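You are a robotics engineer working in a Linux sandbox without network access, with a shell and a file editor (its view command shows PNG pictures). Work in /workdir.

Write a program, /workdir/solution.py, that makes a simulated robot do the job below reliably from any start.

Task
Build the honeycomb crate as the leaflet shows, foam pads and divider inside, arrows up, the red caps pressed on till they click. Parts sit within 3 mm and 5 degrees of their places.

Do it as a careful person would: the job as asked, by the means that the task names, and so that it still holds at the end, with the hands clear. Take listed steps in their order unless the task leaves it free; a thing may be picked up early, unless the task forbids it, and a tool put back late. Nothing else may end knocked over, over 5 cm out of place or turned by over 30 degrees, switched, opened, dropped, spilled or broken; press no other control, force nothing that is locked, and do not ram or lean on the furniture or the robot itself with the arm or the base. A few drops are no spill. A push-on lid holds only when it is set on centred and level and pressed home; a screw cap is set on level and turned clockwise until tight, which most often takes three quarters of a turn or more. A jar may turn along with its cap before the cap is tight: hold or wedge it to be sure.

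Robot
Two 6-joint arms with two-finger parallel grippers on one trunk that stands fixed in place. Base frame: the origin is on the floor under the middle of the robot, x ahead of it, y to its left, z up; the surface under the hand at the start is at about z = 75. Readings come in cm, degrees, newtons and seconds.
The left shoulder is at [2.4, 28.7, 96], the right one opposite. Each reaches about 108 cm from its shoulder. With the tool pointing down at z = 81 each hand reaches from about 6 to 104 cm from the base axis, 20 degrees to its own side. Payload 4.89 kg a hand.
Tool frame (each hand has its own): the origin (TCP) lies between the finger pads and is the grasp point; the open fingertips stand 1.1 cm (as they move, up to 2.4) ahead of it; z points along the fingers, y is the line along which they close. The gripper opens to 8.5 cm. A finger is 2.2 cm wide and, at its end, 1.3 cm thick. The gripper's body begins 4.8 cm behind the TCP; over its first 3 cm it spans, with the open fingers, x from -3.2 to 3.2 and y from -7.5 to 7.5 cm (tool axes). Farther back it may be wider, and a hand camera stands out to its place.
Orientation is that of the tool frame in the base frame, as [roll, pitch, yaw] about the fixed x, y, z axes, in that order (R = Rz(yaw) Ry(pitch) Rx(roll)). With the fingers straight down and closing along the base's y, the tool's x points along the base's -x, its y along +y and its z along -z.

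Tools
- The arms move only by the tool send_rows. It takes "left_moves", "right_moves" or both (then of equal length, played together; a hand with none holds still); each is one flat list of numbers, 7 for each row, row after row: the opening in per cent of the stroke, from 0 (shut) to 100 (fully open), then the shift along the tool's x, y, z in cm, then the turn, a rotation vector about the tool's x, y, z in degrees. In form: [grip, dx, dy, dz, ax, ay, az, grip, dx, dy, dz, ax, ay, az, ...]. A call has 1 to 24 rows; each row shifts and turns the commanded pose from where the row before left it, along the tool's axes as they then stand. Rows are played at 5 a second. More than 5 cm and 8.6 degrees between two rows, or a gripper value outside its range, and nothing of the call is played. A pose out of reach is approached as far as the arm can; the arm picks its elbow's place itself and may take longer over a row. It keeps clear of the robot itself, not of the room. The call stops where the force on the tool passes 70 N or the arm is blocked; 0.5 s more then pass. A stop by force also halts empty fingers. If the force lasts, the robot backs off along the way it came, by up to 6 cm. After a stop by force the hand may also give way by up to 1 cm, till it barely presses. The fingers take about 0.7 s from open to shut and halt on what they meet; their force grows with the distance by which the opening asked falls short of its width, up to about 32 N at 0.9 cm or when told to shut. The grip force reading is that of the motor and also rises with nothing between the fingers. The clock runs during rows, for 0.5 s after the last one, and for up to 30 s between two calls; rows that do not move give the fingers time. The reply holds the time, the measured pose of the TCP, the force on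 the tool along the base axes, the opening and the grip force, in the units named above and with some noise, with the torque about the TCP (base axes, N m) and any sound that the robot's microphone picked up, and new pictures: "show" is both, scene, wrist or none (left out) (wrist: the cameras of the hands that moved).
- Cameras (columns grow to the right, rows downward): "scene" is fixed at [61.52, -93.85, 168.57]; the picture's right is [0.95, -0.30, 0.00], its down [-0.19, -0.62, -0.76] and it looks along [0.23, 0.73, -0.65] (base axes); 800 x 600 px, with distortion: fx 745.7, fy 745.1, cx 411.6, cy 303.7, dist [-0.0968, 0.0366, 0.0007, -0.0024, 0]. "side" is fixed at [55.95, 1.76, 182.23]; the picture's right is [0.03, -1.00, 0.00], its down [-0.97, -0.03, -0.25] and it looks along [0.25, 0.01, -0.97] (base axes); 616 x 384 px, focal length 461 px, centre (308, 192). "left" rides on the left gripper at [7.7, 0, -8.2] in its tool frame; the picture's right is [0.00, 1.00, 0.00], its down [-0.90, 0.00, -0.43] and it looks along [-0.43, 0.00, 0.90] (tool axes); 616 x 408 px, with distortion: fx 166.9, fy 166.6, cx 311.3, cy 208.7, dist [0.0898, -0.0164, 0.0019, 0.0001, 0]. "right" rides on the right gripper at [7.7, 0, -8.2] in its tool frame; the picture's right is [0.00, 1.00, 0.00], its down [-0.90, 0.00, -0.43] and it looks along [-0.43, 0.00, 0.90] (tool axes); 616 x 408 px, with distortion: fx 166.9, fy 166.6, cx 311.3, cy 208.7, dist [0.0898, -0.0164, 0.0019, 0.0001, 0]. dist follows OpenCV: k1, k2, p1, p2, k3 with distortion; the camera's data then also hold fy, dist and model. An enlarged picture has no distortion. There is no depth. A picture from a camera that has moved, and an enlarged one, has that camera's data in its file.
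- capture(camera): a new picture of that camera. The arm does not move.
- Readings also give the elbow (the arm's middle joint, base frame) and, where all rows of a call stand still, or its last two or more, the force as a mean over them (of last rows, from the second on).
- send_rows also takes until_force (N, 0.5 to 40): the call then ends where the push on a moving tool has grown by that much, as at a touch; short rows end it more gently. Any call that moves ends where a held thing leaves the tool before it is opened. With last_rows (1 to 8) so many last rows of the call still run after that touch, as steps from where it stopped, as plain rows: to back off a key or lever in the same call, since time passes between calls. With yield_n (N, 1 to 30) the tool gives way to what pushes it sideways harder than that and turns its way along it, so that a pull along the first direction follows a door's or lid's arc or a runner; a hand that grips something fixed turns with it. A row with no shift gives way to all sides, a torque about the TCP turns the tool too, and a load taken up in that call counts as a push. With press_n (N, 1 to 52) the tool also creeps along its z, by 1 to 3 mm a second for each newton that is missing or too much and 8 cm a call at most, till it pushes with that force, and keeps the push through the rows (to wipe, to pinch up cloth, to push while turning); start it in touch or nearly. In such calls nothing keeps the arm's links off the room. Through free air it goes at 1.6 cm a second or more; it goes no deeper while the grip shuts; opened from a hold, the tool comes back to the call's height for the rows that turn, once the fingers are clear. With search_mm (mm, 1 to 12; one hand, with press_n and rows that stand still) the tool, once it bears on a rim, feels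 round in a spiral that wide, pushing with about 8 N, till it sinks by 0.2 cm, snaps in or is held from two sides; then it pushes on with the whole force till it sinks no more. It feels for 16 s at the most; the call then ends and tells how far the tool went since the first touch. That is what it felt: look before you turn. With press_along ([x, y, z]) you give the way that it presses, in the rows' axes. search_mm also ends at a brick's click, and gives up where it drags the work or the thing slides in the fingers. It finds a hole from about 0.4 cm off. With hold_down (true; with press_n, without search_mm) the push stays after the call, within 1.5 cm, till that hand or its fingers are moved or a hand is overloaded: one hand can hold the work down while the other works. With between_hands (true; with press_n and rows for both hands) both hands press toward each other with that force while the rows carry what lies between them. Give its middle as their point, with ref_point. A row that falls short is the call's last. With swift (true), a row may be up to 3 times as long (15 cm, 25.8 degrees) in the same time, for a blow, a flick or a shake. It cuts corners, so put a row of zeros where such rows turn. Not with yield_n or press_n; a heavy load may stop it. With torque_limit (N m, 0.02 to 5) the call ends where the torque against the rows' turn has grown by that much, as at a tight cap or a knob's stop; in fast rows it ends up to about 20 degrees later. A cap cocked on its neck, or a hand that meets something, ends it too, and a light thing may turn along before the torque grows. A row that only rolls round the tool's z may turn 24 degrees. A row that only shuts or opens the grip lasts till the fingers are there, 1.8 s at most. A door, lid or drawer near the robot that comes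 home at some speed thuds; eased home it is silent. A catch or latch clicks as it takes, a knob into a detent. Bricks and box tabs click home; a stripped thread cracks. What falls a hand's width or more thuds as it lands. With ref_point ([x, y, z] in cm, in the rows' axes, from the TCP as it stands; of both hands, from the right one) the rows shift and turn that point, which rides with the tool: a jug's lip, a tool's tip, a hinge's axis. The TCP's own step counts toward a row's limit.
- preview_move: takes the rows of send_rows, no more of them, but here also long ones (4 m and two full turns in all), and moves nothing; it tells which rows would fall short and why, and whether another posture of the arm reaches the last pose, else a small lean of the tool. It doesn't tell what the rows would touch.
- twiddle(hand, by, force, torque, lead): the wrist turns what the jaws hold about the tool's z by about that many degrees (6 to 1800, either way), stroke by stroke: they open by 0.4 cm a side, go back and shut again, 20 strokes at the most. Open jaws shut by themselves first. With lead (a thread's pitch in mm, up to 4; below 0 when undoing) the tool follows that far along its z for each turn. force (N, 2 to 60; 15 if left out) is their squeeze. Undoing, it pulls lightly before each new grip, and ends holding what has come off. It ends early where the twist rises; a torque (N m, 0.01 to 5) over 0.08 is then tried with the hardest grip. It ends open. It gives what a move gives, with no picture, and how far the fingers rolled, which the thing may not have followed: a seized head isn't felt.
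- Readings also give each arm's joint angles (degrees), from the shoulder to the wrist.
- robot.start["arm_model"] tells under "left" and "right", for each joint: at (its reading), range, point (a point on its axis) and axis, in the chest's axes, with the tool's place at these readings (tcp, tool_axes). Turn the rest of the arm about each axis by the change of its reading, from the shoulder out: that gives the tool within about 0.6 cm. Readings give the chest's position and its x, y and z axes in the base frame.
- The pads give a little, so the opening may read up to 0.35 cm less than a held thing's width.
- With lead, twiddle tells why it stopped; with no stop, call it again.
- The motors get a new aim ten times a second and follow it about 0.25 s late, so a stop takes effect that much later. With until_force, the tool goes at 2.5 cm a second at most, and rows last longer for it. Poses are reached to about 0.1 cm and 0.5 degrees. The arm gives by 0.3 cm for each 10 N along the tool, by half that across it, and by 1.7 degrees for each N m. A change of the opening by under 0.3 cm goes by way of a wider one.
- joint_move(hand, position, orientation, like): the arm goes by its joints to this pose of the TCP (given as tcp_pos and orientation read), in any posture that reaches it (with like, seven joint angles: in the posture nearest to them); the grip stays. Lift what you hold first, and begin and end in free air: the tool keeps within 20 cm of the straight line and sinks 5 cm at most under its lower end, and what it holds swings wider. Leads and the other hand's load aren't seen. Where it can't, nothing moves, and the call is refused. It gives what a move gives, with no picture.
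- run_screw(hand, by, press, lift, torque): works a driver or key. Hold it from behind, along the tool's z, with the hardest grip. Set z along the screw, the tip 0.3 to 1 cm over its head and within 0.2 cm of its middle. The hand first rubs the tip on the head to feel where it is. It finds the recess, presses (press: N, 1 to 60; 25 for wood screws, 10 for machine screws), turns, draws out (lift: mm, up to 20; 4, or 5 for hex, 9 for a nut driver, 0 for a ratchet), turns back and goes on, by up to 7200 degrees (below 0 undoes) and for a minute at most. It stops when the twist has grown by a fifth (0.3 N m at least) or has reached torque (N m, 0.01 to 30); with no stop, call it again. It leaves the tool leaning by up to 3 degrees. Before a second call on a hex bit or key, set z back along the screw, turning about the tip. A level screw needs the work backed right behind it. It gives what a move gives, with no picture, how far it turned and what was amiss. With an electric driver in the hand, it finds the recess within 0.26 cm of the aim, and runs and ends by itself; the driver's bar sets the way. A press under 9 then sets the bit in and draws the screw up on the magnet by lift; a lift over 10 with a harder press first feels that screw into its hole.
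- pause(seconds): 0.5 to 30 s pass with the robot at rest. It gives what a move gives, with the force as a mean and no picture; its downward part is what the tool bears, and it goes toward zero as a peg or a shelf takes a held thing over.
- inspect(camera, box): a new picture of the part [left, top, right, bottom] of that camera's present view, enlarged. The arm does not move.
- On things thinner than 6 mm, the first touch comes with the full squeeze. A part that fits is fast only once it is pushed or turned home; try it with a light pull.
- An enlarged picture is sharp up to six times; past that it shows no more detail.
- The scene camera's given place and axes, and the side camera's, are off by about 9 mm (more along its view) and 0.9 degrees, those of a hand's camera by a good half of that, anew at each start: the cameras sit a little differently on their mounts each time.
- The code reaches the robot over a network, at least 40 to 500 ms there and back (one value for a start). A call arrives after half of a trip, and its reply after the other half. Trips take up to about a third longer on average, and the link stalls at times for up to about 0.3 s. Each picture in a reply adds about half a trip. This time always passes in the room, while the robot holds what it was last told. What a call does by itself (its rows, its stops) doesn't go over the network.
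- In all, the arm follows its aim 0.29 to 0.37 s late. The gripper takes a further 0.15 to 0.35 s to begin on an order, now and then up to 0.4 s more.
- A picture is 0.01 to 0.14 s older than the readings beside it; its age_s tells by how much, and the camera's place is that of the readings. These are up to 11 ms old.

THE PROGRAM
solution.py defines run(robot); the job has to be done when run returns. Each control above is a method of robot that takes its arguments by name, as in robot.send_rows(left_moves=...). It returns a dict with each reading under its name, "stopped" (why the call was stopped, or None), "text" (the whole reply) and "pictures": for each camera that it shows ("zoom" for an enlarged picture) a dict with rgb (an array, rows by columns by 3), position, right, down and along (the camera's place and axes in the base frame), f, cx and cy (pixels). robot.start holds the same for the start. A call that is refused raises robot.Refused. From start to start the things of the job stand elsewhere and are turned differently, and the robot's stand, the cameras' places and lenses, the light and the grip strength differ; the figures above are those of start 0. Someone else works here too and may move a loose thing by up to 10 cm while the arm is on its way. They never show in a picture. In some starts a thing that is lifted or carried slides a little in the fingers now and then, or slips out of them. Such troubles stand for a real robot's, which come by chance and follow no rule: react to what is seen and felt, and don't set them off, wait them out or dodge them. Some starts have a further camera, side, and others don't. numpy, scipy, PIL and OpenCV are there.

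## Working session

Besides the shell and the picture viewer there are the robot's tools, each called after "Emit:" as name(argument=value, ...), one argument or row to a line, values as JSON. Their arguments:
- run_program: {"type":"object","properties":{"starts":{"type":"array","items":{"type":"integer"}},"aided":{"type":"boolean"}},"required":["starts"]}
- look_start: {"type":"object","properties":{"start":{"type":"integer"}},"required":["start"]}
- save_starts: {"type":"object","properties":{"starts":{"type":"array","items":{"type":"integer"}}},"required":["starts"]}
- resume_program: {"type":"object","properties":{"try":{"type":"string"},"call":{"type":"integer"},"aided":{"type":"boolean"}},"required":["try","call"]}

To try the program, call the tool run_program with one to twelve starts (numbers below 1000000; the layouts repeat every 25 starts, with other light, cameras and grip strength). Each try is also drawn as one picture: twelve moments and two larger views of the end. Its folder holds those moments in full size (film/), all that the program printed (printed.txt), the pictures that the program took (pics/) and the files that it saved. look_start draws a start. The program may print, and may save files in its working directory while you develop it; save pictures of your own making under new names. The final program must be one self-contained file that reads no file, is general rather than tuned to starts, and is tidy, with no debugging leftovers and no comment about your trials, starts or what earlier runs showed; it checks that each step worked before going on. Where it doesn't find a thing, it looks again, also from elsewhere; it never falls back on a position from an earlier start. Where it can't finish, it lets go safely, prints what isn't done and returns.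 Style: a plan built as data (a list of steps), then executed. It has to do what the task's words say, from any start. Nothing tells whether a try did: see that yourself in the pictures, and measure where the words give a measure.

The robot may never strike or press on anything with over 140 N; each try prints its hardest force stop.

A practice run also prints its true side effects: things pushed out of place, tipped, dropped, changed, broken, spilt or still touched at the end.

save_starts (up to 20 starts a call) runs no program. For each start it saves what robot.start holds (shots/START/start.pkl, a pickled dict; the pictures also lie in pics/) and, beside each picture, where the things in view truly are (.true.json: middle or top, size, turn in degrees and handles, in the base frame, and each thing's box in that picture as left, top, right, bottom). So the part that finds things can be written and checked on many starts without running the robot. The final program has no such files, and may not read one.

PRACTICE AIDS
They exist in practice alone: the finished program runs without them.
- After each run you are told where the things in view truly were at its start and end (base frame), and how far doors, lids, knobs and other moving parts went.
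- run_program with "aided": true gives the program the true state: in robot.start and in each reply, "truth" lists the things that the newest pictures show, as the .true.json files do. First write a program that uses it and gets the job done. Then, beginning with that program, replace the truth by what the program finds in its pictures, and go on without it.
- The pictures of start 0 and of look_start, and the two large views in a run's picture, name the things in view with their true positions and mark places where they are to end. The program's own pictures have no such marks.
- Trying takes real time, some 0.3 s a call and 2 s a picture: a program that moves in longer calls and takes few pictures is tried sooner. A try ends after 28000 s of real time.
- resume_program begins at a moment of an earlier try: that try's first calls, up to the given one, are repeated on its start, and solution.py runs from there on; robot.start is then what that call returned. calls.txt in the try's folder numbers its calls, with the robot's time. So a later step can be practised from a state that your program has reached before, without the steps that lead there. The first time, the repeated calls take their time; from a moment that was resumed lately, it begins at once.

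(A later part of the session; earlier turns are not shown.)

View /workdir/runs/058_start345/film.png

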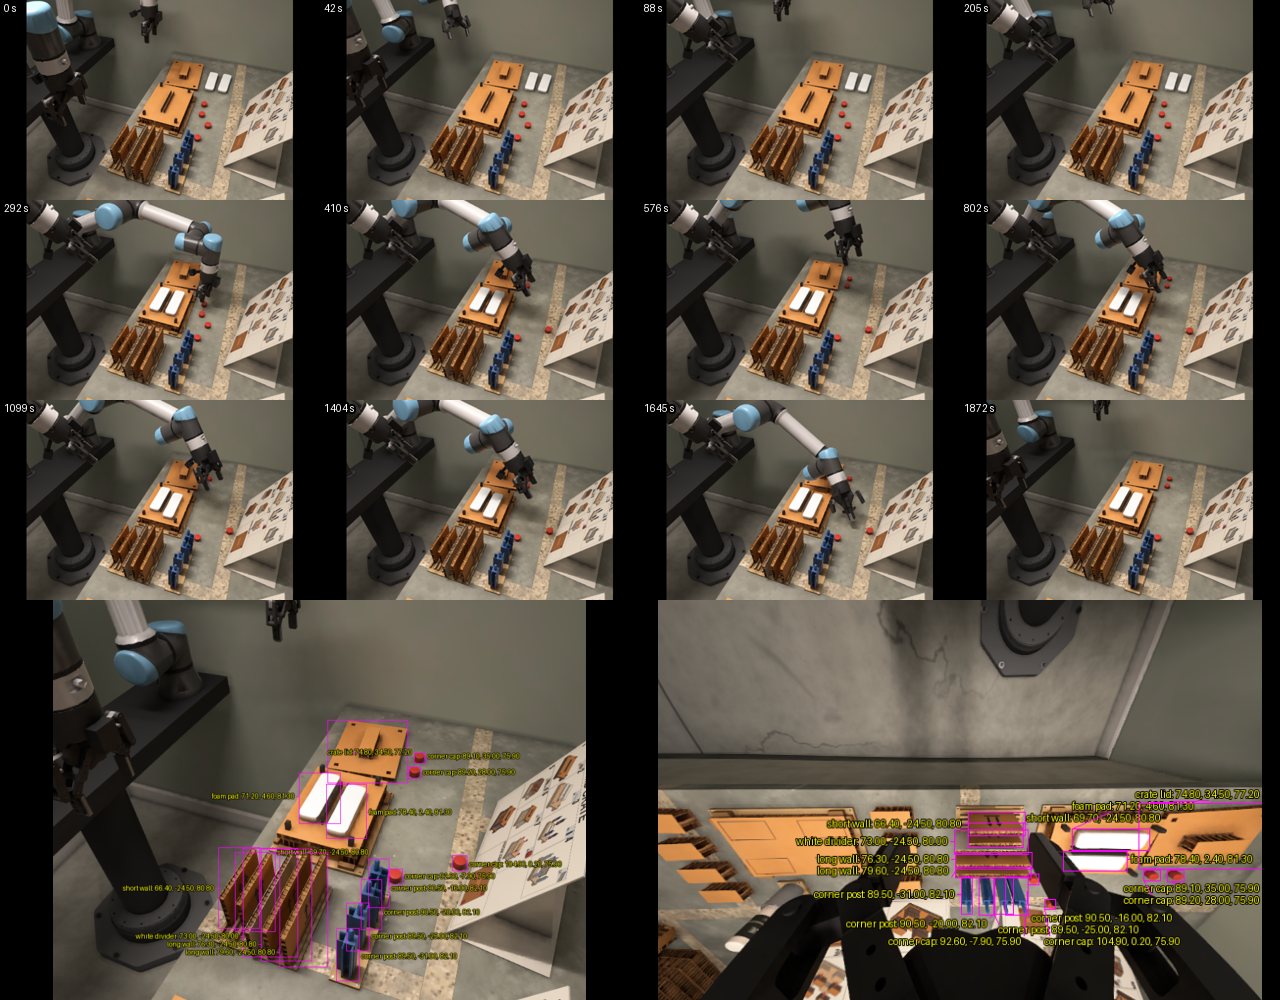

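```bash
cd /workdir && cat src/h_handler.py
```

```text
# ---------------------------------------------------------------- handling one part

HANDOVERS = 4               # at most, to get a better hold of a part
ACROSS = np.array([(0, 0), (0, 0.28), (0, -0.28)])  # offsets at which a part feels for its guides
AROUND = np.r_[ACROSS, 0.14 * np.array(SIGNS) * (1.73, 1)]
SLANTS = twist([[0, 0, 0, x, y, 0] for x in range(-36, 37, 12) for y in range(-30, 31, 15)])
POKING = (spun(4)[:, None] @ leaning(0, 0) @ SLANTS).reshape(-1, 4, 4)  # attitudes of shut fingers
TIPS = np.array([apply(tool, block(-1.1, 1.1, -1.1, 1.1, 1.4, 2.4)) for tool in POKING])


class Handler(Finder):
    """Takes parts, sets them down, presses and shoves them, and looks at the outcome."""

    def __init__(self, robot):
        super().__init__(robot)
        self.troubles, self.moves = 0, 0    # in the present step of the plan

    @property
    def chance(self):
        """How freely to choose: the longer a step takes, the more other ways are tried."""
        return 0.3 * self.troubles + 0.2 * max(0, self.moves - 3)

    def views_of(self, hand, shape, *poses):
        """The part as the working hand sees it, and with the crate as the other hand does."""
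        points = np.concatenate([apply(pose, shape.vertices) for pose in poses])
        points = np.r_[points + 1.5, points - 1.5]
        crate = apply(self.base.pose, BASE.vertices)
        return [self.picture(hand, points), self.picture(self.other(hand), np.r_[points, crate])]

    def confirm(self, hand, thing):
        """Looks once more at a part from just above it, in case it has been moved."""
        view = self.picture(hand, around(thing.middle, thing.shape.radius + 2))
        matcher = Matcher(thing.shape, [view], self.solids(thing))
        spin = np.array([0, 0, 0, 0, 0, thing.shape is not CAP or abs(thing.pose[2, 2]) < 0.9])
        near = matcher.fit(thing.pose, (0.4, 0.4, 0, 0, 0, 0) + 2 * spin, tries=500)
        if near.count < 30:     # it is hidden behind others
            return
        rivals = matcher.look_alikes(near.pose)
        if thing.shape not in STANDING:
            rivals.append(matcher.fit(thing.pose, (3, 3, 0, 0, 0, 0) + 12 * spin))
        seen = near.likely if thing.shape in STANDING else near.good
        if not seen or max(rivals, key=Fit.merit).beats(near, 0.15):
            thing.state = 'lost'
            raise Trouble(f'the {thing.shape.name} is not where it was')
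        thing.pose = near.pose

    def grab(self, hand, thing, grips, aim, tool, clear):
        """Moves in from the clear pose and shuts the fingers; tells whether they hold the part."""
        hand.settle(clear)
        if not hand.feel(shift(*0.3 * unit((clear - aim)[:3, 3])) @ aim):
            hand.settle(aim)
        arrived = hand.pose
        if difference(arrived, aim)[0] < 0.35:
            hand.set_grip(0)
            lying, held = (apply(at, thing.shape.vertices) for at in (thing.pose, aim @ inv(tool)))
            rise = (lying - held)[held[:, 2].argmin()]
            if rise[2] > 1:     # a part that is pried up turns about its far edge
                hand.feel(shift(*rise) @ hand.pose, force=15)
        if abs(hand.opening - grips.width) > 0.45:
            hand.set_grip(grips.opening)
            hand.feel(shift(*(clear - aim)[:3, 3]) @ hand.pose)
            return False
        hold = shift(*(inv(arrived) @ aim)[:3, 3] * (1, 0, 1)) @ inv(tool)
        hand.load = Load(thing, hold, hand.opening, grips.release)
        thing.state, thing.pushes, thing.fast = 'held', 0, False
        return True

    def pick(self, grasp):
        hand, thing = grasp.hand, grasp.thing
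        self.watch(self.other(hand))
        self.travel(hand, hovering(thing.pose @ grasp.approach, thing), grasp.grips.opening)
        self.confirm(hand, thing)
        aim = thing.pose @ grasp.approach
        if not self.grab(hand, thing, grasp.grips, aim, grasp.tool, hovering(aim, thing)):
            thing.state = 'lost'
            raise Trouble(f'the fingers did not get hold of the {thing.shape.name}')
        self.lift(hand)

    def hand_over(self, giver, target):
        """Passes the load to the other hand; returns the hand that then holds it."""
        taker, load, thing = self.other(giver), giver.load, giver.load.thing
        self.park(taker)
        pose, grips, tool = best_meeting(self, giver, target, self.chance)
        self.travel(giver, pose)
        middle, radius = apply(giver.pose @ load.hold, thing.shape.middle), thing.shape.radius + 2
        views = self.survey(taker, middle, radius, 2)
        if not self.measure_hold(giver, views + [self.picture(giver, around(middle, radius, 12))]):
            return giver
        thing.pose = giver.pose @ load.hold
        aim = thing.pose @ tool
        clear = aim @ shift(z=-STANDOFF)
        room = Passage(taker, giver.boxes_at(giver.pose, load.release), [grips.opening])
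        if room.least_gap([clear, aim]) < 0.2:
            return giver
        self.travel(taker, clear, grips.opening)
        there = difference(taker.pose, clear)[0] < 1
        if not (there and self.grab(taker, thing, grips, aim, tool, clear)):
            return giver
        giver.load = None
        giver.set_grip(load.release)
        giver.feel(giver.pose @ shift(z=-STANDOFF), force=10)
        self.watch(giver)
        return taker

    def lift(self, hand):
        """Draws the load up till it is clear of everything."""
        if hand.feel(self.passage(hand).freed(hand.pose), force=20):
            raise Trouble(f'the {hand.load.thing.shape.name} is caught')

    def measure_hold(self, hand, views):
        """Finds how the load sits in the fingers, where it may have slid."""
        load, tool = hand.load, hand.pose
        shape = load.thing.shape
        matcher = Matcher(shape, views, self.solids())
        swing = {PAD: (12, 4, 1.5), CAP: (0, 0, 0)}.get(shape, (2, 4, 1.5))
        fit = matcher.fit(tool @ load.hold, (0.6, 0.2, 0.6, *swing), tool)
        slid = matcher.fit(tool @ load.hold, (2.5, 0.3, 2.5, swing[0], 25, 2), tool, 5000)
        if shape is not CAP:
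            fit = max(fit, slid, key=Fit.merit)
        elif np.greater(difference(fit.pose, slid.pose), (0.5, 9)).any() and slid.beats(fit, 0.08):
            fit = slid
        rival = max([fit, *matcher.look_alikes(fit.pose)], key=Fit.merit)
        fit = rival if rival.beats(fit, 0.06) else fit
        fit = fit if shape is CAP else matcher.right_way(fit, 0.3)
        if fit.good:
            seen = inv(tool) @ fit.pose
            doubtful = shape is POST and np.less(difference(load.hold, seen), (0.7, 3)).all()
            load.hold = midway(load.hold, seen) if doubtful else seen
        return fit.good

    def follow_base(self, views):
        """The base has some play in its jig, and takes along what is built on it."""
        fit = Matcher(BASE, views, self.solids(self.base)).fit(
            self.base.pose, (0.2, 0.2, 0, 0, 0, 0.6), tries=300)
        change = fit.pose @ inv(self.base.pose) if fit.good else np.eye(4)
        for thing in [self.base, *self.things]:
            if thing.state == 'built':
                thing.pose = change @ thing.pose
        return change

    def lowest(self, hand, goal):
        """How near to its goal the hand has room to bring the load, and to let go of it."""
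        heights = np.arange(0, WALL_HEIGHT + 1, 0.05)
        passage = self.prospect(hand, hand.load.thing, (hand.load.width, hand.load.release))
        room = passage.gaps(lifted(heights) @ goal @ inv(hand.load.hold))
        return heights[np.argmax(np.r_[room[:-1] > 0.15, True])]

    def lower(self, hand, goal, entry, floor):
        """Feels the load into its guides and down toward its goal; tells whether it went in."""
        shape, hold = hand.load.thing.shape, hand.load.hold
        frame = shift(*goal[:3, 3]) @ turn(z=heading(goal[:3, 1]) - 90)
        offset, misses, clicks = np.zeros(2), 0, self.link.clicks

        def tool(height, along=0.0, lean=0.0):
            there = frame @ shift(along + offset[0], offset[1], height) @ turn(y=lean)
            return there @ inv(frame) @ goal @ inv(hold)

        def height():
            return (hand.pose @ hold)[2, 3] - goal[2, 3]

        def dip(upper, lower):
            hand.feel(tool(*upper))
            hand.settle(tool(*upper), hold[:3, 3])
            hand.feel(tool(*lower))
            tipping = shape not in (POST, CAP) and hand.force[2] > 2.5
            return not entry or height() < lower[0] + 0.35 and not tipping

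        stages = [([max(entry, floor) + 0.4], [max(entry - 0.9, floor, 0.3)])]
        if entry == WALL_HEIGHT:    # one end, then the other, then past the end of the divider
            lean = math.degrees(0.9 / shape.size[0])
            way = max((1, -1), key=lambda way: hand.slack(tool(entry, 0, way * lean)[None])[0])
            stages = [((entry + 0.85, -0.35 * way, way * lean), (entry, -0.35 * way, way * lean)),
                      ((entry, 0.25 * way, way * lean), (entry - 0.6, 0.25 * way)),
                      ([DIVIDER.size[2] + 0.5], [DIVIDER.size[2] - 0.7])]
        for stage in stages:
            trials = offset + (AROUND if shape in (POST, CAP, LID) else ACROSS)
            for offset in trials:
                if dip(*stage) or self.link.clicks > clicks:
                    break
                misses += 1
            else:
                return False
        if misses and shape in BOARDS:  # an end that was caught may have turned it in the fingers
            self.measure_hold(hand, self.views_of(hand, shape, hand.pose @ hold))
            if difference(hold, hand.load.hold)[1] > 3:
                return False
        if floor > 0.3:
            hand.settle(tool(floor), hold[:3, 3])
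            return True
        force = 4 if not entry else 18 if shape is CAP else 8
        for level in [*np.arange(height() - 0.7, 0.6, -3), -0.4]:
            if hand.feel(tool(level), force=force):
                break
        return height() < 0.5 or entry in (0, WALL_HEIGHT) or self.link.clicks > clicks

    def let_go(self, hand):
        load, hand.load = hand.load, None
        load.thing.pose, load.thing.state = hand.pose @ load.hold, 'loose'
        hand.set_grip(load.release)
        hand.feel(hovering(hand.pose, load.thing), force=10)

    def ready(self, hand, target):
        """The hand and the goal for a load, which changes hands till its hold allows a goal."""
        shape = hand.load.thing.shape
        for attempt in range(1 + HANDOVERS * (shape in STANDING)):
            hand = self.hand_over(hand, target) if attempt else hand
            for goal in target.poses:
                above = shift(z=target.entry + APPROACH) @ goal @ inv(hand.load.hold)
                if hand.slack(above[None])[0] > -0.3 and self.lowest(hand, goal) <= target.highest:
                    self.watch(self.other(hand))
                    return hand, goal
        raise Trouble(f'the {shape.name} cannot be set down as it is held')

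    def deliver(self, hand, goal, entry):
        """Brings the load to a goal on the base, in the rack or on the bench, and lets go."""
        thing, clicks = hand.load.thing, self.link.clicks
        on_base = goal[2, 3] > self.base.pose[2, 3] - 1 and self.over_base(goal[:3, 3])
        for attempt in range(4):
            target = Target(thing.shape.alike(goal), entry)
            hand, goal = self.ready(hand, target)
            hold = hand.load.hold
            self.travel(hand, shift(z=entry + APPROACH) @ goal @ inv(hold))
            views = self.views_of(hand, thing.shape, hand.pose @ hold)
            if on_base:
                goal = self.follow_base(views) @ goal
            seen = self.measure_hold(hand, views) or attempt > 0
            floor = self.lowest(hand, goal)
            if not seen or difference(hold, hand.load.hold)[1] > 6 or floor > target.highest:
                continue
            if self.lower(hand, goal, entry, floor):
                self.let_go(hand)
                thing.fast = self.link.clicks > clicks
                return self.examine(hand, thing, goal)
            self.lift(hand)
        raise Trouble(f'the {thing.shape.name} cannot be set down where it is to go')

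    def assess(self, thing, views, goal):
        """Finds where near its goal a part has come to rest."""
        shape = thing.shape
        matcher = Matcher(shape, views, self.solids(thing))
        spin = 4 * (shape is not CAP or abs(goal[2, 2]) < 0.9)
        seated = matcher.fit(goal, (0.6, 0.6, 0, 0, 0, spin), tries=500)
        fit = max((matcher.fit(pose, (0.6, 0.6, 0.8, 4, 4, spin)) for pose in (goal, thing.pose)),
                  key=Fit.merit)
        proud = fit.beats(seated, 0.1) and not (thing.fast or shape.sits(fit.pose, goal))
        return fit if proud else seated

    def examine(self, hand, thing, goal):
        fit = self.assess(thing, self.views_of(hand, thing.shape, thing.pose, goal), goal)
        if fit.edges < (0.55 if thing.shape is CAP else 0.63) or fit.colour < 0.3:
            thing.state = 'lost'
            raise Trouble(f'the {thing.shape.name} is not where it was left')
        thing.pose = fit.pose

    def point_at(self, thing, tools, way, costs=0.0):
        """Takes the shut fingers of the better placed hand to one of the poses, to go on by a way.

        Returns that hand, or nothing if neither has room.
        """
        thing.pushes += 1
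        costs = np.where(gripper_boxes(0).at(tools).gaps(thing.boxes, far=0.5) > 0.1, costs, np.inf)
        choices, shares = [], np.linspace(0, 1, 1 + math.ceil(np.linalg.norm(way) / 2.5))
        for hand in self.hands:
            total = costs + RANDOM.uniform(0, self.chance, len(tools))
            for share in shares:
                stops = Stops(self, hand, thing, shift(*share * way) @ tools, [0])
                stops.check(np.nonzero(np.isfinite(total))[0])
                total += stops.costs / len(shares)
            choices.append((total.min(), hand, tools[total.argmin()]))
        cost, hand, start = min(choices, key=lambda choice: choice[0])
        if cost == np.inf:
            return None
        self.watch(self.other(hand))
        self.travel(hand, hovering(start, thing), 0)
        if not hand.feel(start):
            hand.settle(start)
        return hand

    def back_off(self, hand, thing, way):
        """Takes the fingers from a part that they have pushed in the given direction."""
        hand.feel(shift(*-0.6 * unit(way)) @ hand.pose, force=20)
        hand.feel(raised(hovering(hand.pose, thing), 1), force=10)

    def press(self, thing, goal):
        """Pushes a part home, and feels how far down it is then."""
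        top, home = (apply(pose, (0, 0, thing.shape.size[2])) for pose in (thing.pose, goal))
        tools = shift(*top + 0.6 * UP) @ spun(24) @ leaning(0, 0) @ shift(z=-fingertip(0))
        clicks = self.link.clicks
        hand = self.point_at(thing, tools, np.zeros(3))
        if hand:
            hand.feel(shift(z=home[2] - top[2] - 1.8) @ hand.pose, force=25)
            height = hand.pose[2, 3] - fingertip(0) - home[2]
            thing.fast = self.link.clicks > clicks or abs(height) < 0.3
            self.back_off(hand, thing, -UP)
            self.examine(hand, thing, goal)

    def shove(self, thing, way, aside=0.0):
        """Slides a part by a level vector, pushing so far aside of its middle; returns the hand."""
        frame = shift(*thing.middle) @ turn(z=heading(way))
        eye = np.array([-1e3, aside, 0])
        rays = np.array([(1e3, y, z) for y in (-0.5, 0.5) for z in np.arange(-10, 10, 0.05)])
        backs = eye[0] + 1e3 * thing.boxes.at(inv(frame)).first_hits(eye, rays)
        face = rays[backs <= backs.min() + 0.6, 2]
        tools = POKING.copy()
        tools[:, :3, 3] = np.c_[min(backs.min(), 0) - 0.4 - TIPS[..., 0].max(1),
                                aside - TIPS[..., 1].mean(1), -TIPS[..., 2].min(1)]
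        levels = np.linspace(max(face.min() + 0.35, face.max() - 1.65), face.max() - 0.15, 4)
        bears = levels[:, None] + np.ptp(TIPS[:, 1::2, 2], axis=1) < face.max()
        costs = np.where(bears, levels[:, None] + 2 * POKING[:, 0, 2].clip(max=0) ** 2, np.inf)
        stroke = way + 0.4 * unit(way)
        hand = self.point_at(thing, (frame @ lifted(levels)[:, None] @ tools).reshape(-1, 4, 4),
                             stroke, costs.ravel())
        if hand:
            hand.feel(shift(*stroke) @ hand.pose, force=8)
            thing.pose = shift(*way) @ thing.pose
            self.back_off(hand, thing, way)
        return hand

    def drag(self, thing, spots, way, costs):
        """Presses on a part at one of the spots and draws it along a level way, if it can."""
        tools = shift(z=0.6) @ turn(z=heading(way)) @ POKING
        tips = tools[:, :3, :3] @ np.array(block(-1.1, 1.1, -0.72, 0.72, 2.4, 2.4)).T
        low = tips[:, 2:] < tips[:, 2:].min(2, keepdims=True) + 0.05
        tools[:, :3, 3] -= (tips * low).sum(2) / low.sum(2)
        tools = (twist(np.pad(spots, ((0, 0), (0, 3))))[:, None] @ tools).reshape(-1, 4, 4)
        hand = self.point_at(thing, tools, way, np.repeat(costs, len(POKING)))
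        if hand:
            if hand.feel(shift(z=-1.8) @ hand.pose, force=3):
                hand.move(shift(*way) @ hand.pose, step=0.5, until_force=12, press_n=4,
                          press_along=(-hand.pose[2, :3]).tolist())
            thing.pose = shift(*way) @ thing.pose
            self.back_off(hand, thing, -UP)
        return hand
```

```bash
cd /workdir && cat src/g_choice.py; cat dev/wrap.py
```

```text
# ---------------------------------------------------------------- choosing a grasp

APPROACH = 2.5              # a part pauses this far above its guides, to be looked at
CAUGHT = 0.5                # so deep in its guides, a part can no longer fall
STANDOFF = 9.0              # a hand waits this far back to take a part from the other


@dataclass
class Target:
    """Poses at any of which a part may be set down."""
    poses: np.ndarray
    entry: float = 0.0      # height over them at which it meets its guides
    drop: float = 0.0       # height over them at which it is let go

    @property
    def highest(self):
        """The greatest height at which the part may be let go."""
        return max(self.entry - CAUGHT - 0.1, 0.5)


@dataclass
class Grasp:
    """Which hand takes which thing in what way, and where it brings it."""
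    hand: Hand
    thing: Thing
    grips: Grips
    tool: np.ndarray        # in the thing's frame, as it is held
    approach: np.ndarray    # and before the fingers shut
    goal: np.ndarray
    entry: float
    cost: float


def strain(hand, tools, rise=4.0):
    """How awkward each pose is for the arm, which must be able to rise from it."""
    slack = np.minimum(hand.slack(tools), hand.slack(shift(z=rise) @ tools))
    tilt = np.degrees(np.arccos(-tools[:, 2, 2].clip(-1, 1)))
    costs = (0.02 * tilt + 0.12 * (6 - slack).clip(0) + 0.4 * (2.5 - slack).clip(0)
             + 0.01 * (np.abs(hand.rolls(tools)) - 110).clip(0) + 1.5 * (-tools[:, 2, 0]).clip(0))
    return np.where(slack < 0.3, np.inf, costs)


class Stops:
    """Tool poses at a thing. Their room is checked only as they come into question."""

    def __init__(self, cell, hand, thing, tools, openings, rise=4.0):
        self.hand, self.tools, self.leaflets = hand, tools, cell.leaflets
        self.passage = cell.prospect(hand, thing, openings)
        corners = gripper_boxes(max(openings)).corners().reshape(-1, 3)
        lowest = tools[:, 2, 3] + (tools[:, 2, :3] @ corners[ConvexHull(corners).vertices].T).min(1)
        self.costs = np.where(lowest < cell.bench + 0.2, np.inf, strain(hand, tools, rise))
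        self.checked = np.isinf(self.costs)

    def check(self, indices):
        indices = np.unique(indices[~self.checked[indices]])
        self.checked[indices] = True
        for height in (0, 0.7, 2.2, 4.5):
            indices = indices[np.isfinite(self.costs[indices])]
            if not len(indices):
                return
            gaps = self.passage.gaps(raised(self.tools[indices], height))
            self.costs[indices] += np.where(gaps < 0.2, np.inf, 0.5 * (0.9 - gaps).clip(0))
        behind = self.hand.body(self.tools[indices], WIDE).gaps(self.leaflets)
        self.costs[indices] += 0.3 * (1 - behind).clip(0)

    def best(self, extra=0.0):
        """The index of the cheapest pose, and its cost."""
        while True:
            order = np.argsort(self.costs + extra)[:60]
            if self.checked[order[0]]:
                return order[0], (self.costs + extra)[order[0]]
            self.check(order)


def pick_stops(cell, hand, thing, grips, tools):
    return Stops(cell, hand, thing, tools, np.linspace(grips.width, grips.opening, 3))


def can_take(cell, thing, pose):
    """Whether a part would offer some of its grips to a hand, were it at the pose."""
    for grips, hand in itertools.product(grips_for(thing), cell.hands):
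        picks = pick_stops(cell, hand, thing, grips, pose @ grips.approaches)
        some = RANDOM.permutation(np.nonzero(~picks.checked)[0])[:150]
        picks.check(some)
        if np.isfinite(picks.costs[some]).any():
            return True
    return False


def easiest(cell, hand, thing, grips, target, chance, limit):
    """The cheapest of these grips that suits both ends of the carry, if it is under the limit."""
    picks = pick_stops(cell, hand, thing, grips, thing.pose @ grips.approaches)
    usable = np.nonzero(picks.costs + grips.costs < limit)[0]
    if not len(usable):
        return None
    goals, count = target.poses, len(usable)
    tools = shift(z=target.drop) @ goals[:, None] @ grips.tools[usable]
    places = Stops(cell, hand, thing, tools.reshape(-1, 4, 4), (grips.release, grips.width),
                   max(4, target.entry + APPROACH - target.drop))
    lengths = np.array([difference(thing.pose, goal) for goal in goals]) @ (0.02, 0.004)
    fixed = grips.costs[usable] + RANDOM.uniform(0, chance, count) + lengths[:, None]
    fixed += 0.01 * abs(thing.middle[1] - hand.shoulder[1])
    for _ in range(200):
        costs = fixed + picks.costs[usable] + places.costs.reshape(-1, count)
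        ways = np.argsort(costs.min(0))[:40]
        ends = costs.argmin(0)[ways]
        if costs.min() >= limit:
            break
        best = usable[ways[0]]
        if picks.checked[best] and places.checked[ends[0] * count + ways[0]]:
            return Grasp(hand, thing, grips, grips.tools[best], grips.approaches[best],
                         goals[ends[0]], target.entry, costs.min())
        picks.check(usable[ways])
        places.check((ends * count + ways)[np.isfinite(picks.costs[usable[ways]])])
    return None


def can_carry(cell, grasp):
    """Whether the hand gets down to the part, and with it to its goal."""
    hand, thing, grips = grasp.hand, grasp.thing, grasp.grips
    load = Load(thing, inv(grasp.tool), grips.width, grips.release)
    start, passage = thing.pose @ grasp.approach, cell.prospect(hand, thing, [load.width], load)
    return (cell.prospect(hand, None, [grips.opening]).column(hovering(start, thing))
            and passage.route(passage.freed(start),
                              shift(z=grasp.entry + APPROACH) @ grasp.goal @ grasp.tool))


def best_grasp(cell, things, targets, chance):
    """The easiest way to bring one of the things to the first target that allows it, or None.

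    Chance blurs the costs, so that a way that has failed need not be chosen again.
    """
    for target in targets:
        for blur in (chance, chance + 1, chance + 3, chance + 6):
            best = None
            offers = [(grips, thing) for thing in things for grips in grips_for(thing)]
            offers.sort(key=lambda offer: offer[0].costs.min())
            for (grips, thing), hand in itertools.product(offers, cell.hands):
                limit = best.cost if best else np.inf
                best = easiest(cell, hand, thing, grips, target, blur, limit) or best
            if not best:
                break
            if can_carry(cell, best):
                return best
    return None


def second_grips(cell, giver, target):
    """The costs, families and poses of the other hand's grips that keep clear of the giver's.

    Those that suit the target are best, and else those that leave the top of the part free.
    """
    load, taker = giver.load, cell.other(giver)
    giving = Boxes.join([gripper_boxes(load.release).at(inv(load.hold) @ shift(z=-back))
                         for back in (0, 3)])
    for grips in GRIPS[load.thing.shape]:
        clear = gripper_boxes(grips.opening).at(grips.tools).gaps(giving, far=1.0) > 0.7
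        tools = grips.tools[clear]
        places = Stops(cell, taker, load.thing, (target.poses[:, None] @ tools).reshape(-1, 4, 4),
                       (grips.release, grips.width), target.entry + APPROACH)
        places.check(np.arange(len(places.tools)))
        costs = np.minimum(places.costs.reshape(len(target.poses), -1).min(0), 10 + tools[:, 2, 3])
        yield from zip(costs + grips.costs[clear], itertools.repeat(grips), tools)


def can_meet(cell, giver, pose, grips, tool):
    """Whether both hands get to a meeting, and the giver away from it."""
    load, taker = giver.load, cell.other(giver)
    fixed, taking = [cell.room(), *cell.solids()], pose @ load.hold @ tool
    waiting, leaving = taking @ shift(z=-STANDOFF), pose @ shift(z=-STANDOFF)

    def passage(hand, opening, *obstacles):
        return Passage(hand, Boxes.join(fixed + list(obstacles)), [opening])

    giving, held = giver.boxes_at(pose, load.release), taker.boxes_at(taking, grips.width)
    burden = giver.burden(pose)
    return (passage(taker, grips.opening, giving).least_gap([waiting, taking]) > 0.6
            and passage(giver, load.release, held).least_gap([pose, leaving]) > 0.6
            and cell.passage(giver).route(giver.pose, pose)
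            and passage(taker, WIDE, giving, *burden).route(taker.pose, waiting)
            and passage(giver, WIDE, held, *burden).route(leaving, cell.lookout(giver)))


def best_meeting(cell, giver, target, chance):
    """Where over the bench one hand holds out its load, and how the other is to take it."""
    load, taker = giver.load, cell.other(giver)
    ways = sorted(second_grips(cell, giver, target),
                  key=lambda way: way[0] + RANDOM.uniform(0, 1 + chance))[:300]
    steps = RANDOM.uniform((-8, -22, 12, -75, -75, -180), (0, 14, 26, 75, 75, 180), (800, 6))
    poses = (shift(*cell.base.pose[:3, 3]) @ twist(steps * (1, 1, 1, 1, 1, 0))
             @ twist(steps * (0, 0, 0, 0, 0, 1)) @ leaning(0, 0)
             @ shift(*-apply(load.hold, load.thing.shape.middle)))
    roomy = cell.passage(giver).gaps(poses) > 2.5
    own = np.where(roomy, strain(giver, poses) + 0.05 * steps[:, 2], np.inf)
    costs = [cost + own + strain(taker, poses @ load.hold @ tool) for cost, _, tool in ways]
    order = np.argsort(np.ravel(costs))[:min(20000, np.isfinite(costs).sum())]
    passage = Passage(taker, Boxes.join([cell.room(), *cell.solids()]), [WIDE])
    for batch in np.array_split(order, 40):
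        offers = [(poses[index % len(poses)], *ways[index // len(poses)][1:]) for index in batch]
        takings = np.reshape([pose @ load.hold @ tool for pose, _, tool in offers], (-1, 4, 4))
        room = np.minimum(passage.gaps(takings), passage.gaps(takings @ shift(z=-STANDOFF)))
        for offer in itertools.islice(itertools.compress(offers, room > 1.5), 8):
            if can_meet(cell, giver, *offer):
                return offer
    raise Trouble(f'the {load.thing.shape.name} cannot be passed to the other hand')



# ======================= development wrapper (not part of the final program)
import pickle as _pk, time as _tm, traceback as _tb
np.set_printoptions(precision=2,suppress=True,linewidth=170)
class _D: views=[]; fits=[]; moves=[]; n=0; truth=None; t0=_tm.process_time(); w0=_tm.time(); cell=None
def _show(T): return np.r_[T[:3,3],Rotation.from_matrix(T[:3,:3]).as_euler('xyz',degrees=True)]
class _Robot:
    def __init__(s,r): s.r=r; s.start=r.start; s.Refused=r.Refused
    def __getattr__(s,name):
        def call(**kw):
            if _tm.time()-_D.w0>globals().get('_WALL',2100): raise RuntimeError('out of time')
            out=getattr(s.r,name)(**kw); _D.n+=1
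            if name=='send_rows': _D.moves.append((kw,{k:out[k] for k in out if k.endswith(('tcp_pos','orientation','ft_force','width','stopped'))}))
            if name=='inspect': _D.truth=out.get('truth')
            if name=='send_rows':
                h='left' if 'left_moves' in kw else 'right'
                heard=[l for l in out['text'].split('\n') if l.startswith('heard')]
                F=np.array(out[h+'_ft_force']); heard+=[l[l.find('can:'):] for l in out['text'].split('\n') if 'as far as the arm can' in l]
                _D.log.write(f"{_D.n} t={out['clock']} {h} rows={len(kw[h+'_moves'])//7} {kw.get('until_force','')} p={out[h+'_tcp_pos']} o={out[h+'_orientation']} w={out[h+'_width']} F={F} {out['stopped'] or ''} {heard or ''}\n"); _D.log.flush()
                if (heard and 'snap' not in str(heard)) or (out['stopped'] and 'until_force' not in kw) or np.linalg.norm(F)>20: print(f'  #{_D.n}',h,out[h+'_tcp_pos'],F,(out['stopped'] or '')[:70],heard)
            return out
        return call
_vi=View.__init__
def _view_init(self,picture,camera,tool,body):
    _vi(self,picture,camera,tool,body); self.id=len(_D.views); self.truth=_D.truth
    _D.views.append(dict(pic={k:v for k,v in picture.items() if k!='rgb'},tool=tool,body=(body.frames,body.half),balance=camera.balance,error=camera.error.copy(),truth=_D.truth,call=_D.n,side=[h.side for h in _D.cell.hands if h.camera is camera][0]))
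    cv2.imwrite(f'v{self.id}.png',picture['rgb'][:,:,::-1])
View.__init__=_view_init
_ci=Cell.__init__
def _cell_init(self,robot): _D.cell=self; _ci(self,robot)
Cell.__init__=_cell_init
_NAMES={'post':'corner post','cap':'corner cap','pad':'foam pad','lid':'crate lid','divider':'white divider'}
def _err(shape,pose,views):
    c=apply(pose,shape.middle); ts=[]
    for v in views:
        t=v.truth or []; t=t['things'] if isinstance(t,dict) else t
        ts+=[x for x in t if x['name']==_NAMES.get(shape.name,shape.name)]
    if not ts: return ''
    t=min(ts,key=lambda t:np.linalg.norm(c-t['centre'])); return f"err {c-t['centre']} tilt {tilt_of(pose):.1f}/{t['tilt']}"
_mi=Matcher.__init__
def _m_init(self,shape,views,others=()): _mi(self,shape,views,others); self.others=others
Matcher.__init__=_m_init
_mf=Matcher.fit; _md=Matcher.discover
def _rec(self,kind,f,**kw):
    _D.fits.append(dict(kind=kind,shape=self.shape.name,views=[v.id for v in self.views],errors=[v.camera.error.copy() for v in self.views],others=[(b.frames,b.half) for b in self.others],result=f.pose,edges=f.edges,colour=f.colour,call=_D.n,**kw))
    _D.log.write(f'   fit{len(_D.fits)-1} {kind} {self.shape.name} v{[v.id for v in self.views]} {_show(f.pose)} e={f.edges:.2f} c={f.colour:.2f} {_err(self.shape,f.pose,self.views)}\n')
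def _m_fit(self,pose,spread,pivot=None,tries=1500):
    f=_mf(self,pose,spread,pivot,tries)
    if not getattr(self,'quiet',0): _rec(self,'fit',f,pose=pose,spread=spread,pivot=pivot,tries=tries)
    return f
def _m_disc(self,seeds,spread,count):
    self.quiet=1; fs=_md(self,seeds,spread,count); self.quiet=0
    for f in fs[:2]:
        if f is fs[0] or f.good: _rec(self,'discover',f,spread=spread)
    return fs
Matcher.fit=_m_fit; Matcher.discover=_m_disc
_mh=Handler.measure_hold
def _mh2(self,hand,views):
    h=hand.load.hold; r=_mh(self,hand,views); d=difference(h,hand.load.hold); _D.log.write(f'   hold {hand.load.thing.shape.name} {r} {d[0]:.2f} {d[1]:.1f} {"SLID" if d[0]>.9 or d[1]>4 else ""}\n'); return r
Handler.measure_hold=_mh2
_SN={s.name:s for s in (BASE,POST,LID,PAD,CAP,*BOARDS)}
def _state():
    c=_D.cell
    return dict(call=_D.n,step=_D.step,cams={h.side:(h.camera.error.copy(),h.camera.balance) for h in c.hands},base=c.base.pose.copy() if c.base else None,bench=c.bench,
      things=[(t.shape.name,t.pose.copy(),t.home.copy(),t.state) for t in c.things],extra=[{k:v for k,v in vars(t).items() if k not in('shape','pose','home','state')} for t in c.things],fixtures=[(b.frames,b.half) for b in c.fixtures],
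      hands={h.side:(h.grip,h.aim.copy(),h.load and (c.things.index(h.load.thing),h.load.hold.copy(),h.load.width,h.load.release)) for h in c.hands},
      readings={k:v for k,v in c.link.readings.items() if k not in ('pictures','truth')})
def _restore(c,s):
    for h in c.hands: h.camera.error,h.camera.balance=s['cams'][h.side]
    c.base=Thing(BASE,s['base'],s['base'],'built'); c.bench=s['base'][2,3]-DECK_HEIGHT
    c.things=[Thing(_SN[n],p,hm,st) for n,p,hm,st in s['things']]
    for t,e in zip(c.things,s.get('extra',[])): vars(t).update(e)
    hs=[t.pose for t in c.things]
    for t in c.things: t.pose=t.home
    c.fixtures=[]; c.add_fixtures()
    for t,p in zip(c.things,hs): t.pose=p
    for h in c.hands:
        if 'hands' in s:
            h.grip,h.aim,ld=s['hands'][h.side]; h.load=ld and Load(c.things[ld[0]],*ld[1:])
_D.states=[]; _D.step=0
def _stepped(k,title,action):
    def go(*a):
        _D.step=k; _D.states.append(_state()); _D.log.write(f'== {k} {title}\n'); return action(*a)
    return go
PLAN[:]=[(s[0],_stepped(k,s[0],s[1]),*s[2:]) for k,s in enumerate(PLAN)]
_print=print
import warnings as _wn, sys as _sys; _wn.filterwarnings('ignore',message='Gimbal')
def print(*a):
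    if 'Stopped' in str(a[0]):
        a=(a[0],) if isinstance(_sys.exc_info()[1],Trouble) else (a[0],_tb.format_exc()[-900:])
    _D.log.write('## '+' '.join(map(str,a))+'\n'); _D.log.flush(); _D.cell and _D.states.append(_state()); _D.np=getattr(_D,'np',0)+1
    if _D.np<globals().get('_NP',10) or str(a[0])=='calls' or 'Stopped' in str(a[0]) or 'Traceback' in str(a[0]): _print(*a)
_run=run
def run(robot):
    _D.log=open('log.txt','w')
    try: globals().get('_script',_run)(_Robot(robot))
    except Exception: print(_tb.format_exc()[-1500:])
    finally:
        c=_D.cell
        _pk.dump(dict(states=_D.states,moves=_D.moves,views=_D.views,fits=_D.fits,cams={h.side:(h.camera.error,h.camera.balance) for h in c.hands},base=c.base.pose if c.base else None,things=[(t.shape.name,t.pose,t.home,t.state) for t in c.things]),open('rec.pkl','wb'))
```

```bash
cd /workdir && cat dev/mc.py | head -50; cat dev/fake.py | head -50; grep -n "CAP" src/e_grips.py src/b_parts.py; grep -n "def slack" -B2 -A22 src/d_hands.py; grep -n "def feel" -A25 src/d_hands.py
```

```text
# offline: can the planner get at a part that lies anywhere?  usage: mc.py shape seed count
exec(open('/workdir/dev/rec.py').read())
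import os
R=Rec('053_start160')
class Done(Exception): pass
def scene(title):
    k=[k for k,st,call in states(R) if PLAN[st][0]==title][0]
    return cell_at(R,k,10)
def sample(c,t,r,box):
    sh=t.shape; others=Boxes.join(c.solids(t))
    while True:
        x,y=r.uniform(*box[:2]),r.uniform(*box[2:])
        att=turn(z=r.uniform(0,360))@turn(y=90)@turn(z=r.choice([0,90,180,270,270,180]))
        if sh is PAD: att=turn(z=r.uniform(0,360))
        if sh is CAP and r.uniform()<.5: att=turn(z=r.uniform(0,360))@turn(y=180*r.integers(2))
        p=shift(x,y,c.bench)@sh.lying(att)
        for z in (0,HOLDER_HEIGHT+.02,DECK_HEIGHT+.02):
            q=shift(z=z)@p
            if sh.solids.at(q).gaps(others)[0]>0 and (z==0 or abs(c.floor_under(np.array([x,y,c.bench+z+.5]))-c.bench-z)<.1): return q
def trial(c,t,place,rounds=8):
    log=[]
    def transfer(g): log.append(f'grasp w{g.grips.width} {g.hand.side}'); raise Done
    c.transfer=transfer; c.troubles=0; c.slides=[]
    for k in range(rounds):
        c.moves=k; t.state='loose'
        try:
            a=t.middle; c.bring([t],place); log.append(f'slide {(t.middle-a)[:2].round(1)}')
        except Done: return True,log
        except Trouble as e:
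            c.troubles+=1; log.append(str(e)[:12])
            if c.troubles>=3: break
    return False,log
def post_case(seed,box=(60,100,-42,-8)):
    r=np.random.default_rng(seed); c=scene('stand the divider'); c.hands[0].grip=8.5
    t=[t for t in c.things if t.shape is POST][r.integers(4)]; t.state='loose'; t.pose=sample(c,t,r,box); return c,t
if __name__=='__main__' and sys.argv[0].endswith('mc.py'):
    for seed in range(int(sys.argv[1]),int(sys.argv[2])):
        c,t=post_case(seed); m=t.middle.round(1); h=round(heading(t.pose[:3,2])); up=t.pose[2,:2].round(); t0=time.time()
        ok,log=trial(c,t,t.place); print(seed,'OK ' if ok else 'BAD',m,h,up,log,round(time.time()-t0),flush=True)
# kinematic stand-in for planning tests
class Fake:
    def __init__(s,n=0):
        s.start=pickle.load(open(f'/workdir/shots/{n}/start.pkl','rb')); s.st=dict(s.start); s.st['text']=''; s.st['stopped']=None; s.n=0
    def put(s,h,p,o,w=8.5):
        s.st[h+'_tcp_pos']=list(p); s.st[h+'_orientation']=list(o); s.st[h+'_width']=w
    def send_rows(s,**kw):
        s.n+=1
        for h in ('left','right'):
            if h+'_moves' in kw:
                T=tool_of(s.st,h)
                for r in np.reshape(kw[h+'_moves'],(-1,7)): T=T@twist(r[1:])
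                w=r[0]*8.5/100
                s.put(h,T[:3,3],Rotation.from_matrix(T[:3,:3]).as_euler('xyz',degrees=True),max(w,getattr(s,'width',{}).get(h,0)))
        return dict(s.st)
import json
SH={'corner post':POST,'corner cap':CAP,'foam pad':PAD,'crate lid':LID,'white divider':DIVIDER,'long wall':LONG_WALL,'short wall':SHORT_WALL}
def truthlist(n):
    out=[]
    for f in glob.glob(f'/workdir/shots/{n}/pics/*.true.json'):
        d=json.load(open(f)); d=d['things'] if isinstance(d,dict) else d
        for t in d:
            if not any(t['name']==u['name'] and np.linalg.norm(np.subtract(t['centre'],u['centre']))<.5 for u in out): out.append(t)
    return out
def truecell(n,cls=None):
    r=Fake(n); c=(cls or Builder)(r); b=shift(75.2,4,80.3)@turn(z=90); c.base=Thing(BASE,b,b,'built'); c.fake=r
    for t in truthlist(n):
        sh=SH[t['name']]
        if sh in (POST,*BOARDS): continue
        p=shift(*t['centre'][:2],75)@turn(z=t['yaw']); c.things.append(Thing(sh,p,p))
    for y,a in ((-30.5,180),(-25.5,90),(-20.5,0),(-15.5,-90)):
        p=shift(90,y,75.8)@turn(z=a); c.things.append(Thing(POST,p,p))
    for x,sh in ((66.4,SHORT_WALL),(69.7,SHORT_WALL),(73,DIVIDER),(76.3,LONG_WALL),(79.6,LONG_WALL)):
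        p=shift(x,-24.5,75.8)@turn(z=90); c.things.append(Thing(sh,p,p))
    c.add_fixtures()
    return c
CORN=[((-1,-1),0),((1,-1),90),((1,1),180),((-1,1),270)]
PLACES=[(PAD,shift(0,-3.7)),(PAD,shift(0,3.7))]+[(POST,shift(x*10.5,y*7.2)@turn(z=a)) for (x,y),a in CORN]+[(DIVIDER,shift())]+[(LONG_WALL,shift(0,y)) for y in (-7.2,7.2)]+[(SHORT_WALL,shift(x)@turn(z=90)) for x in (10.5,-10.5)]+[(LID,shift(z=9.95))]+[(CAP,shift(x*10.5,y*7.2,11.45)) for (x,y),a in CORN]
src/e_grips.py:89:    return [grips(CAP, 2.8, 4.6, above, range(0, 360, 15), range(-10, 51, 5)),
src/e_grips.py:90:            grips(CAP, 2.8, 4.6, aslant, range(0, 360, 30), tilts)]
src/e_grips.py:93:GRIPS = {PAD: pad_grips(), POST: post_grips(), LID: lid_grips(), CAP: cap_grips(),
src/b_parts.py:211:BASE, POST, LID, PAD, CAP = make_base(), make_post(), make_lid(), make_pad(), make_cap()
109-        return frames, span[:, 0]
110-
111:    def slack(self, poses):
112-        """How much reach is left at each pose; negative where the arm cannot take it."""
113-        knuckles = self.knuckles(poses)
114-        forearms, span = self.forearms(knuckles)
115-        along, _, across = np.einsum('nij,ni->jn', forearms[:, :3, :3], knuckles[:, :3, 0])
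116-        unfolded = np.abs(np.degrees(np.arctan2(across, along)) - 13.5)
117-        sideways = np.abs((poses[:, :3, 2] * knuckles[:, :3, 1]).sum(1))
118-        return np.min([self.upper_arm + self.forearm - 0.5 - span, span - 25,
119-                       0.3 * (unfolded - 16), 20 * (0.87 - sideways),
120-                       0.3 * (169 - np.abs(self.rolls(poses)))], axis=0)
121-
122-    def body(self, poses, opening):
123-        """The boxes of the gripper, the wrist, the forearm and the elbow at each pose."""
124-        knuckles = self.knuckles(poses)
125-        housings = Boxes.spanning((-6, 10, -4, 4, -4, 4), (-4, 4, 0, 19 * self.sign, -4, 4))
126-        forearm = Boxes.spanning((0, self.forearm + 5, -5, 5, -5, 5),
127-                                 (self.forearm - 7, self.forearm + 7, 0, -21 * self.sign, -7, 7))
128-        return Boxes.join([gripper_boxes(opening).at(poses), housings.at(knuckles),
129-                           forearm.at(self.forearms(knuckles)[0])])
130-
131-    def boxes_at(self, pose, opening):
132-        body = self.body(pose[None], opening)
133-        return Boxes(body.frames[0], body.half)
167:    def feel(self, *waypoints, force=6):
168-        """A slow move that ends at a touch; tells whether it did."""
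169-        return self.move(*waypoints, step=0.5, until_force=force)
170-
171-    def settle(self, goal, point=(0, 0, 0)):
172-        """Creeps on till the given point of the tool is where the goal puts it, or is held back."""
173-        for _ in range(5):
174-            error = apply(goal, point) - apply(self.pose, point)
175-            if (np.abs(error) < (0.07, 0.07, 0.12)).all() or np.linalg.norm(self.force) > 4:
176-                break
177-            nudged = goal.copy()
178-            nudged[:3, 3] = self.pose[:3, 3] + error
179-            if self.feel(nudged):
180-                break
181-
182-    def set_grip(self, opening):
183-        self.grip = opening
184-        self.play([self.aim])
185-
186-    def picture(self, points, body):
187-        """An enlarged view of the points, or of all that the camera sees if there are none."""
188-        size = np.array(self.lens['rgb'].shape[1::-1])
189-        low, high = np.zeros(2), size
190-        local = apply(inv(self.pose @ CAMERA @ twist(self.camera.error)), points)
191-        local = local[local[:, 2] > 1]
192-        if len(local):
```

```bash
cd /workdir && cat src/e_grips.py; ls runs/058_start345/pics | sed -n '1,3p;150,156p'
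```

```text
# ---------------------------------------------------------------- ways to hold the parts

@dataclass
class Grips:
    """Ways to hold a kind of part across one of its widths."""
    width: float            # between the fingers
    opening: float          # of the fingers around it
    release: float          # of the fingers as they let go
    tools: np.ndarray       # the tool's poses in the part's frame
    costs: np.ndarray       # how poor each of them is
    approaches: np.ndarray  # the same poses before the fingers shut


def grips(shape, width, opening, sites, sides=(0, 180), tilts=range(-20, 61, 5), release=None):
    """Each site is a frame to close on, how far the fingertips pass it, and a cost."""
    fan = twist([[0, 0, 0, 0, 180 - tilt, 0] for tilt in tilts])
    tools = np.concatenate([site @ turn(z=side) @ fan @ shift(z=depth - fingertip(width))
                            for site, depth, _ in sites for side in sides])
    costs = np.repeat([cost for _, _, cost in sites], len(sides) * len(fan))
    fits = gripper_boxes(opening).at(tools).gaps(shape.solids) > 0.1
    return Grips(width, opening, release or opening, tools[fits], costs[fits], tools[fits])


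def pad_grips():
    sites = [(shift(x, 0, z) @ turn(x=roll), 0, 0.1 * abs(x) + 0.05 * abs(roll) + z)
             for x in (0, 2.5, -2.5, 5, -5) for z in (1.0, 1.2, 1.4)
             for roll in (0, 6, -6, 12, -12)]
    return [grips(PAD, 4.8, 6.6, sites, tilts=range(-25, 46, 5), release=5.5)]


def post_grips():
    """Across two of its flat sides, across the tips of its flanges, or by its pin."""
    square_on = [(turn(z=side) @ shift(0, 0.55, z), depth, 0.15 * (8.2 - z) + 1.8 - depth)
                 for side in (0, -90) for z in (8.2, 7.0, 5.5, 3.5, 1.6)
                 for depth in (1.8, 0.5, -0.2)]
    diagonal = [(turn(z=-45) @ shift(0, 0.88, z) @ turn(z=90), 0.6, 2.0) for z in (8.2, 6, 4, 1.6)]
    pin = [(shift(z=11.4), depth, 4.6 - depth) for depth in (0.9, 0.4)]
    return [grips(POST, 3.1, 4.8, square_on, tilts=range(-180, 180, 5)),
            grips(POST, 4.15, 5.8, diagonal, tilts=range(-180, 180, 10)),
            grips(POST, 1.0, 2.6, pin, range(0, 360, 12), range(-130, 131, 10))]


def rim(shape):
    """Frames all around the edge of a board, with their z pointing out of it."""
    length, _, height = shape.size
    return [shift(z=height / 2) @ turn(y=angle) @ shift(along, 0, out / 2)
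            for angle, side, out in ((90, height, length), (-90, height, length),
                                     (180, length, height), (0, length, height))
            for along in np.linspace(1.2 - side / 2, side / 2 - 1.2, round(side / 2))]


def board_grips(shape):
    """At the upper edge, or, for one that has fallen over, at any edge."""
    upper = [(shift(x, 0, shape.size[2] - depth), 0, 0.15 * abs(x) + 0.8 * (2.8 - depth))
             for x in (0, 1.2, -1.2, 2.4, -2.4, 3.6, -3.6, 5, -5)
             for depth in (2.8, 2.4, 2.0, 1.6, 1.2)]
    others = [(edge @ shift(z=-depth), 0, 2 + 0.8 * (2.4 - depth))
              for edge in rim(shape) for depth in (2.4, 1.3)]
    return [grips(shape, 1.0, 2.0, upper),
            grips(shape, 1.0, 2.4, others, tilts=range(-80, 81, 10), release=2.0)]


def prying_grips(shape):
    """For a board that lies flat: a finger slants under its edge, and shutting tips it up."""
    opening, ways = 5.0, []
    for edge, side, under, slant, depth in itertools.product(
            rim(shape), (0, 180), (1, -1), (30, 45, 55), (1.7, 1.2)):
        facing = edge @ turn(z=side) @ turn(y=180)
        slanted = facing @ shift(y=0.5 * under) @ turn(x=-slant * under)
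        ways.append((facing @ shift(z=depth - fingertip(1.0)),
                     7 - depth + 0.2 * np.linalg.norm(edge[:3, 3] - shape.middle),
                     slanted @ shift(0, (0.25 - opening / 2) * under, depth - fingertip(opening))))
    return Grips(1.0, opening, 2.0, *map(np.array, zip(*ways)))


def lid_grips():
    sites = [(shift(x, 0, z), 0, 0.25 * abs(x) + 0.5 * z)
             for x in (0, 2, -2, 4, -4) for z in (2.1, 2.6)]
    return [grips(LID, 4.0, 6.2, sites)]


def cap_grips():
    """From above, or, for one that has fallen over, from any side."""
    above = [(shift(z=1.0), depth, 2 * (0.7 - depth))
             for depth in (0.7, 0.55, 0.4, 0.25, 0.1, -0.05)]
    aslant = [(shift(z=z), depth, 2.5 - depth + abs(z - 0.9))
              for z in (0.6, 0.9, 1.25) for depth in (0.8, 0.4, 0.1)]
    tilts = [sign * tilt for sign in (1, -1) for tilt in range(30, 180, 8)]
    return [grips(CAP, 2.8, 4.6, above, range(0, 360, 15), range(-10, 51, 5)),
            grips(CAP, 2.8, 4.6, aslant, range(0, 360, 30), tilts)]


GRIPS = {PAD: pad_grips(), POST: post_grips(), LID: lid_grips(), CAP: cap_grips(),
         **{shape: board_grips(shape) for shape in BOARDS}}
PRYING = {shape: prying_grips(shape) for shape in BOARDS}


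def grips_for(thing):
    lying = thing.shape in BOARDS and abs(thing.pose[2, 1]) > 0.6
    return GRIPS[thing.shape] + ([PRYING[thing.shape]] if lying else [])


def raised(tools, heights):
    """The tool poses moved in the most upward way in which the fingers slide off a part."""
    closing, ahead = tools[..., :3, 1], tools[..., :3, 2]
    way = unit(UP - closing * closing[..., 2:] - ahead * np.abs(closing[..., 2:]))
    tools = tools.copy()
    tools[..., :3, 3] += way * np.asarray(heights)[..., None]
    return tools


def hovering(tool, thing):
    """The tool's pose raised till the fingertips are clear of the part."""
    tools = raised(np.tile(tool, (30, 1, 1)), np.arange(30) / 2)
    tips = Boxes.spanning((-1.1, 1.1, -1, 1, -2, 2.4)).at(tools)
    return tools[np.argmax(np.r_[tips.gaps(thing.boxes)[:-1] > 1.9, True])]


def viewpoint(point, azimuth, tilt, distance, above=18):
    """The tool pose whose camera has the point that many degrees above its axis."""
    tool = leaning(azimuth, tilt)
    return shift(*(point - apply(tool @ CAMERA @ turn(x=above), (0, 0, distance)))) @ tool


000_left.json
000_left.png
000_right.json
251_zoom.png
253_zoom.json
253_zoom.png
256_zoom.json
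256_zoom.png
258_zoom.json
258_zoom.png
```

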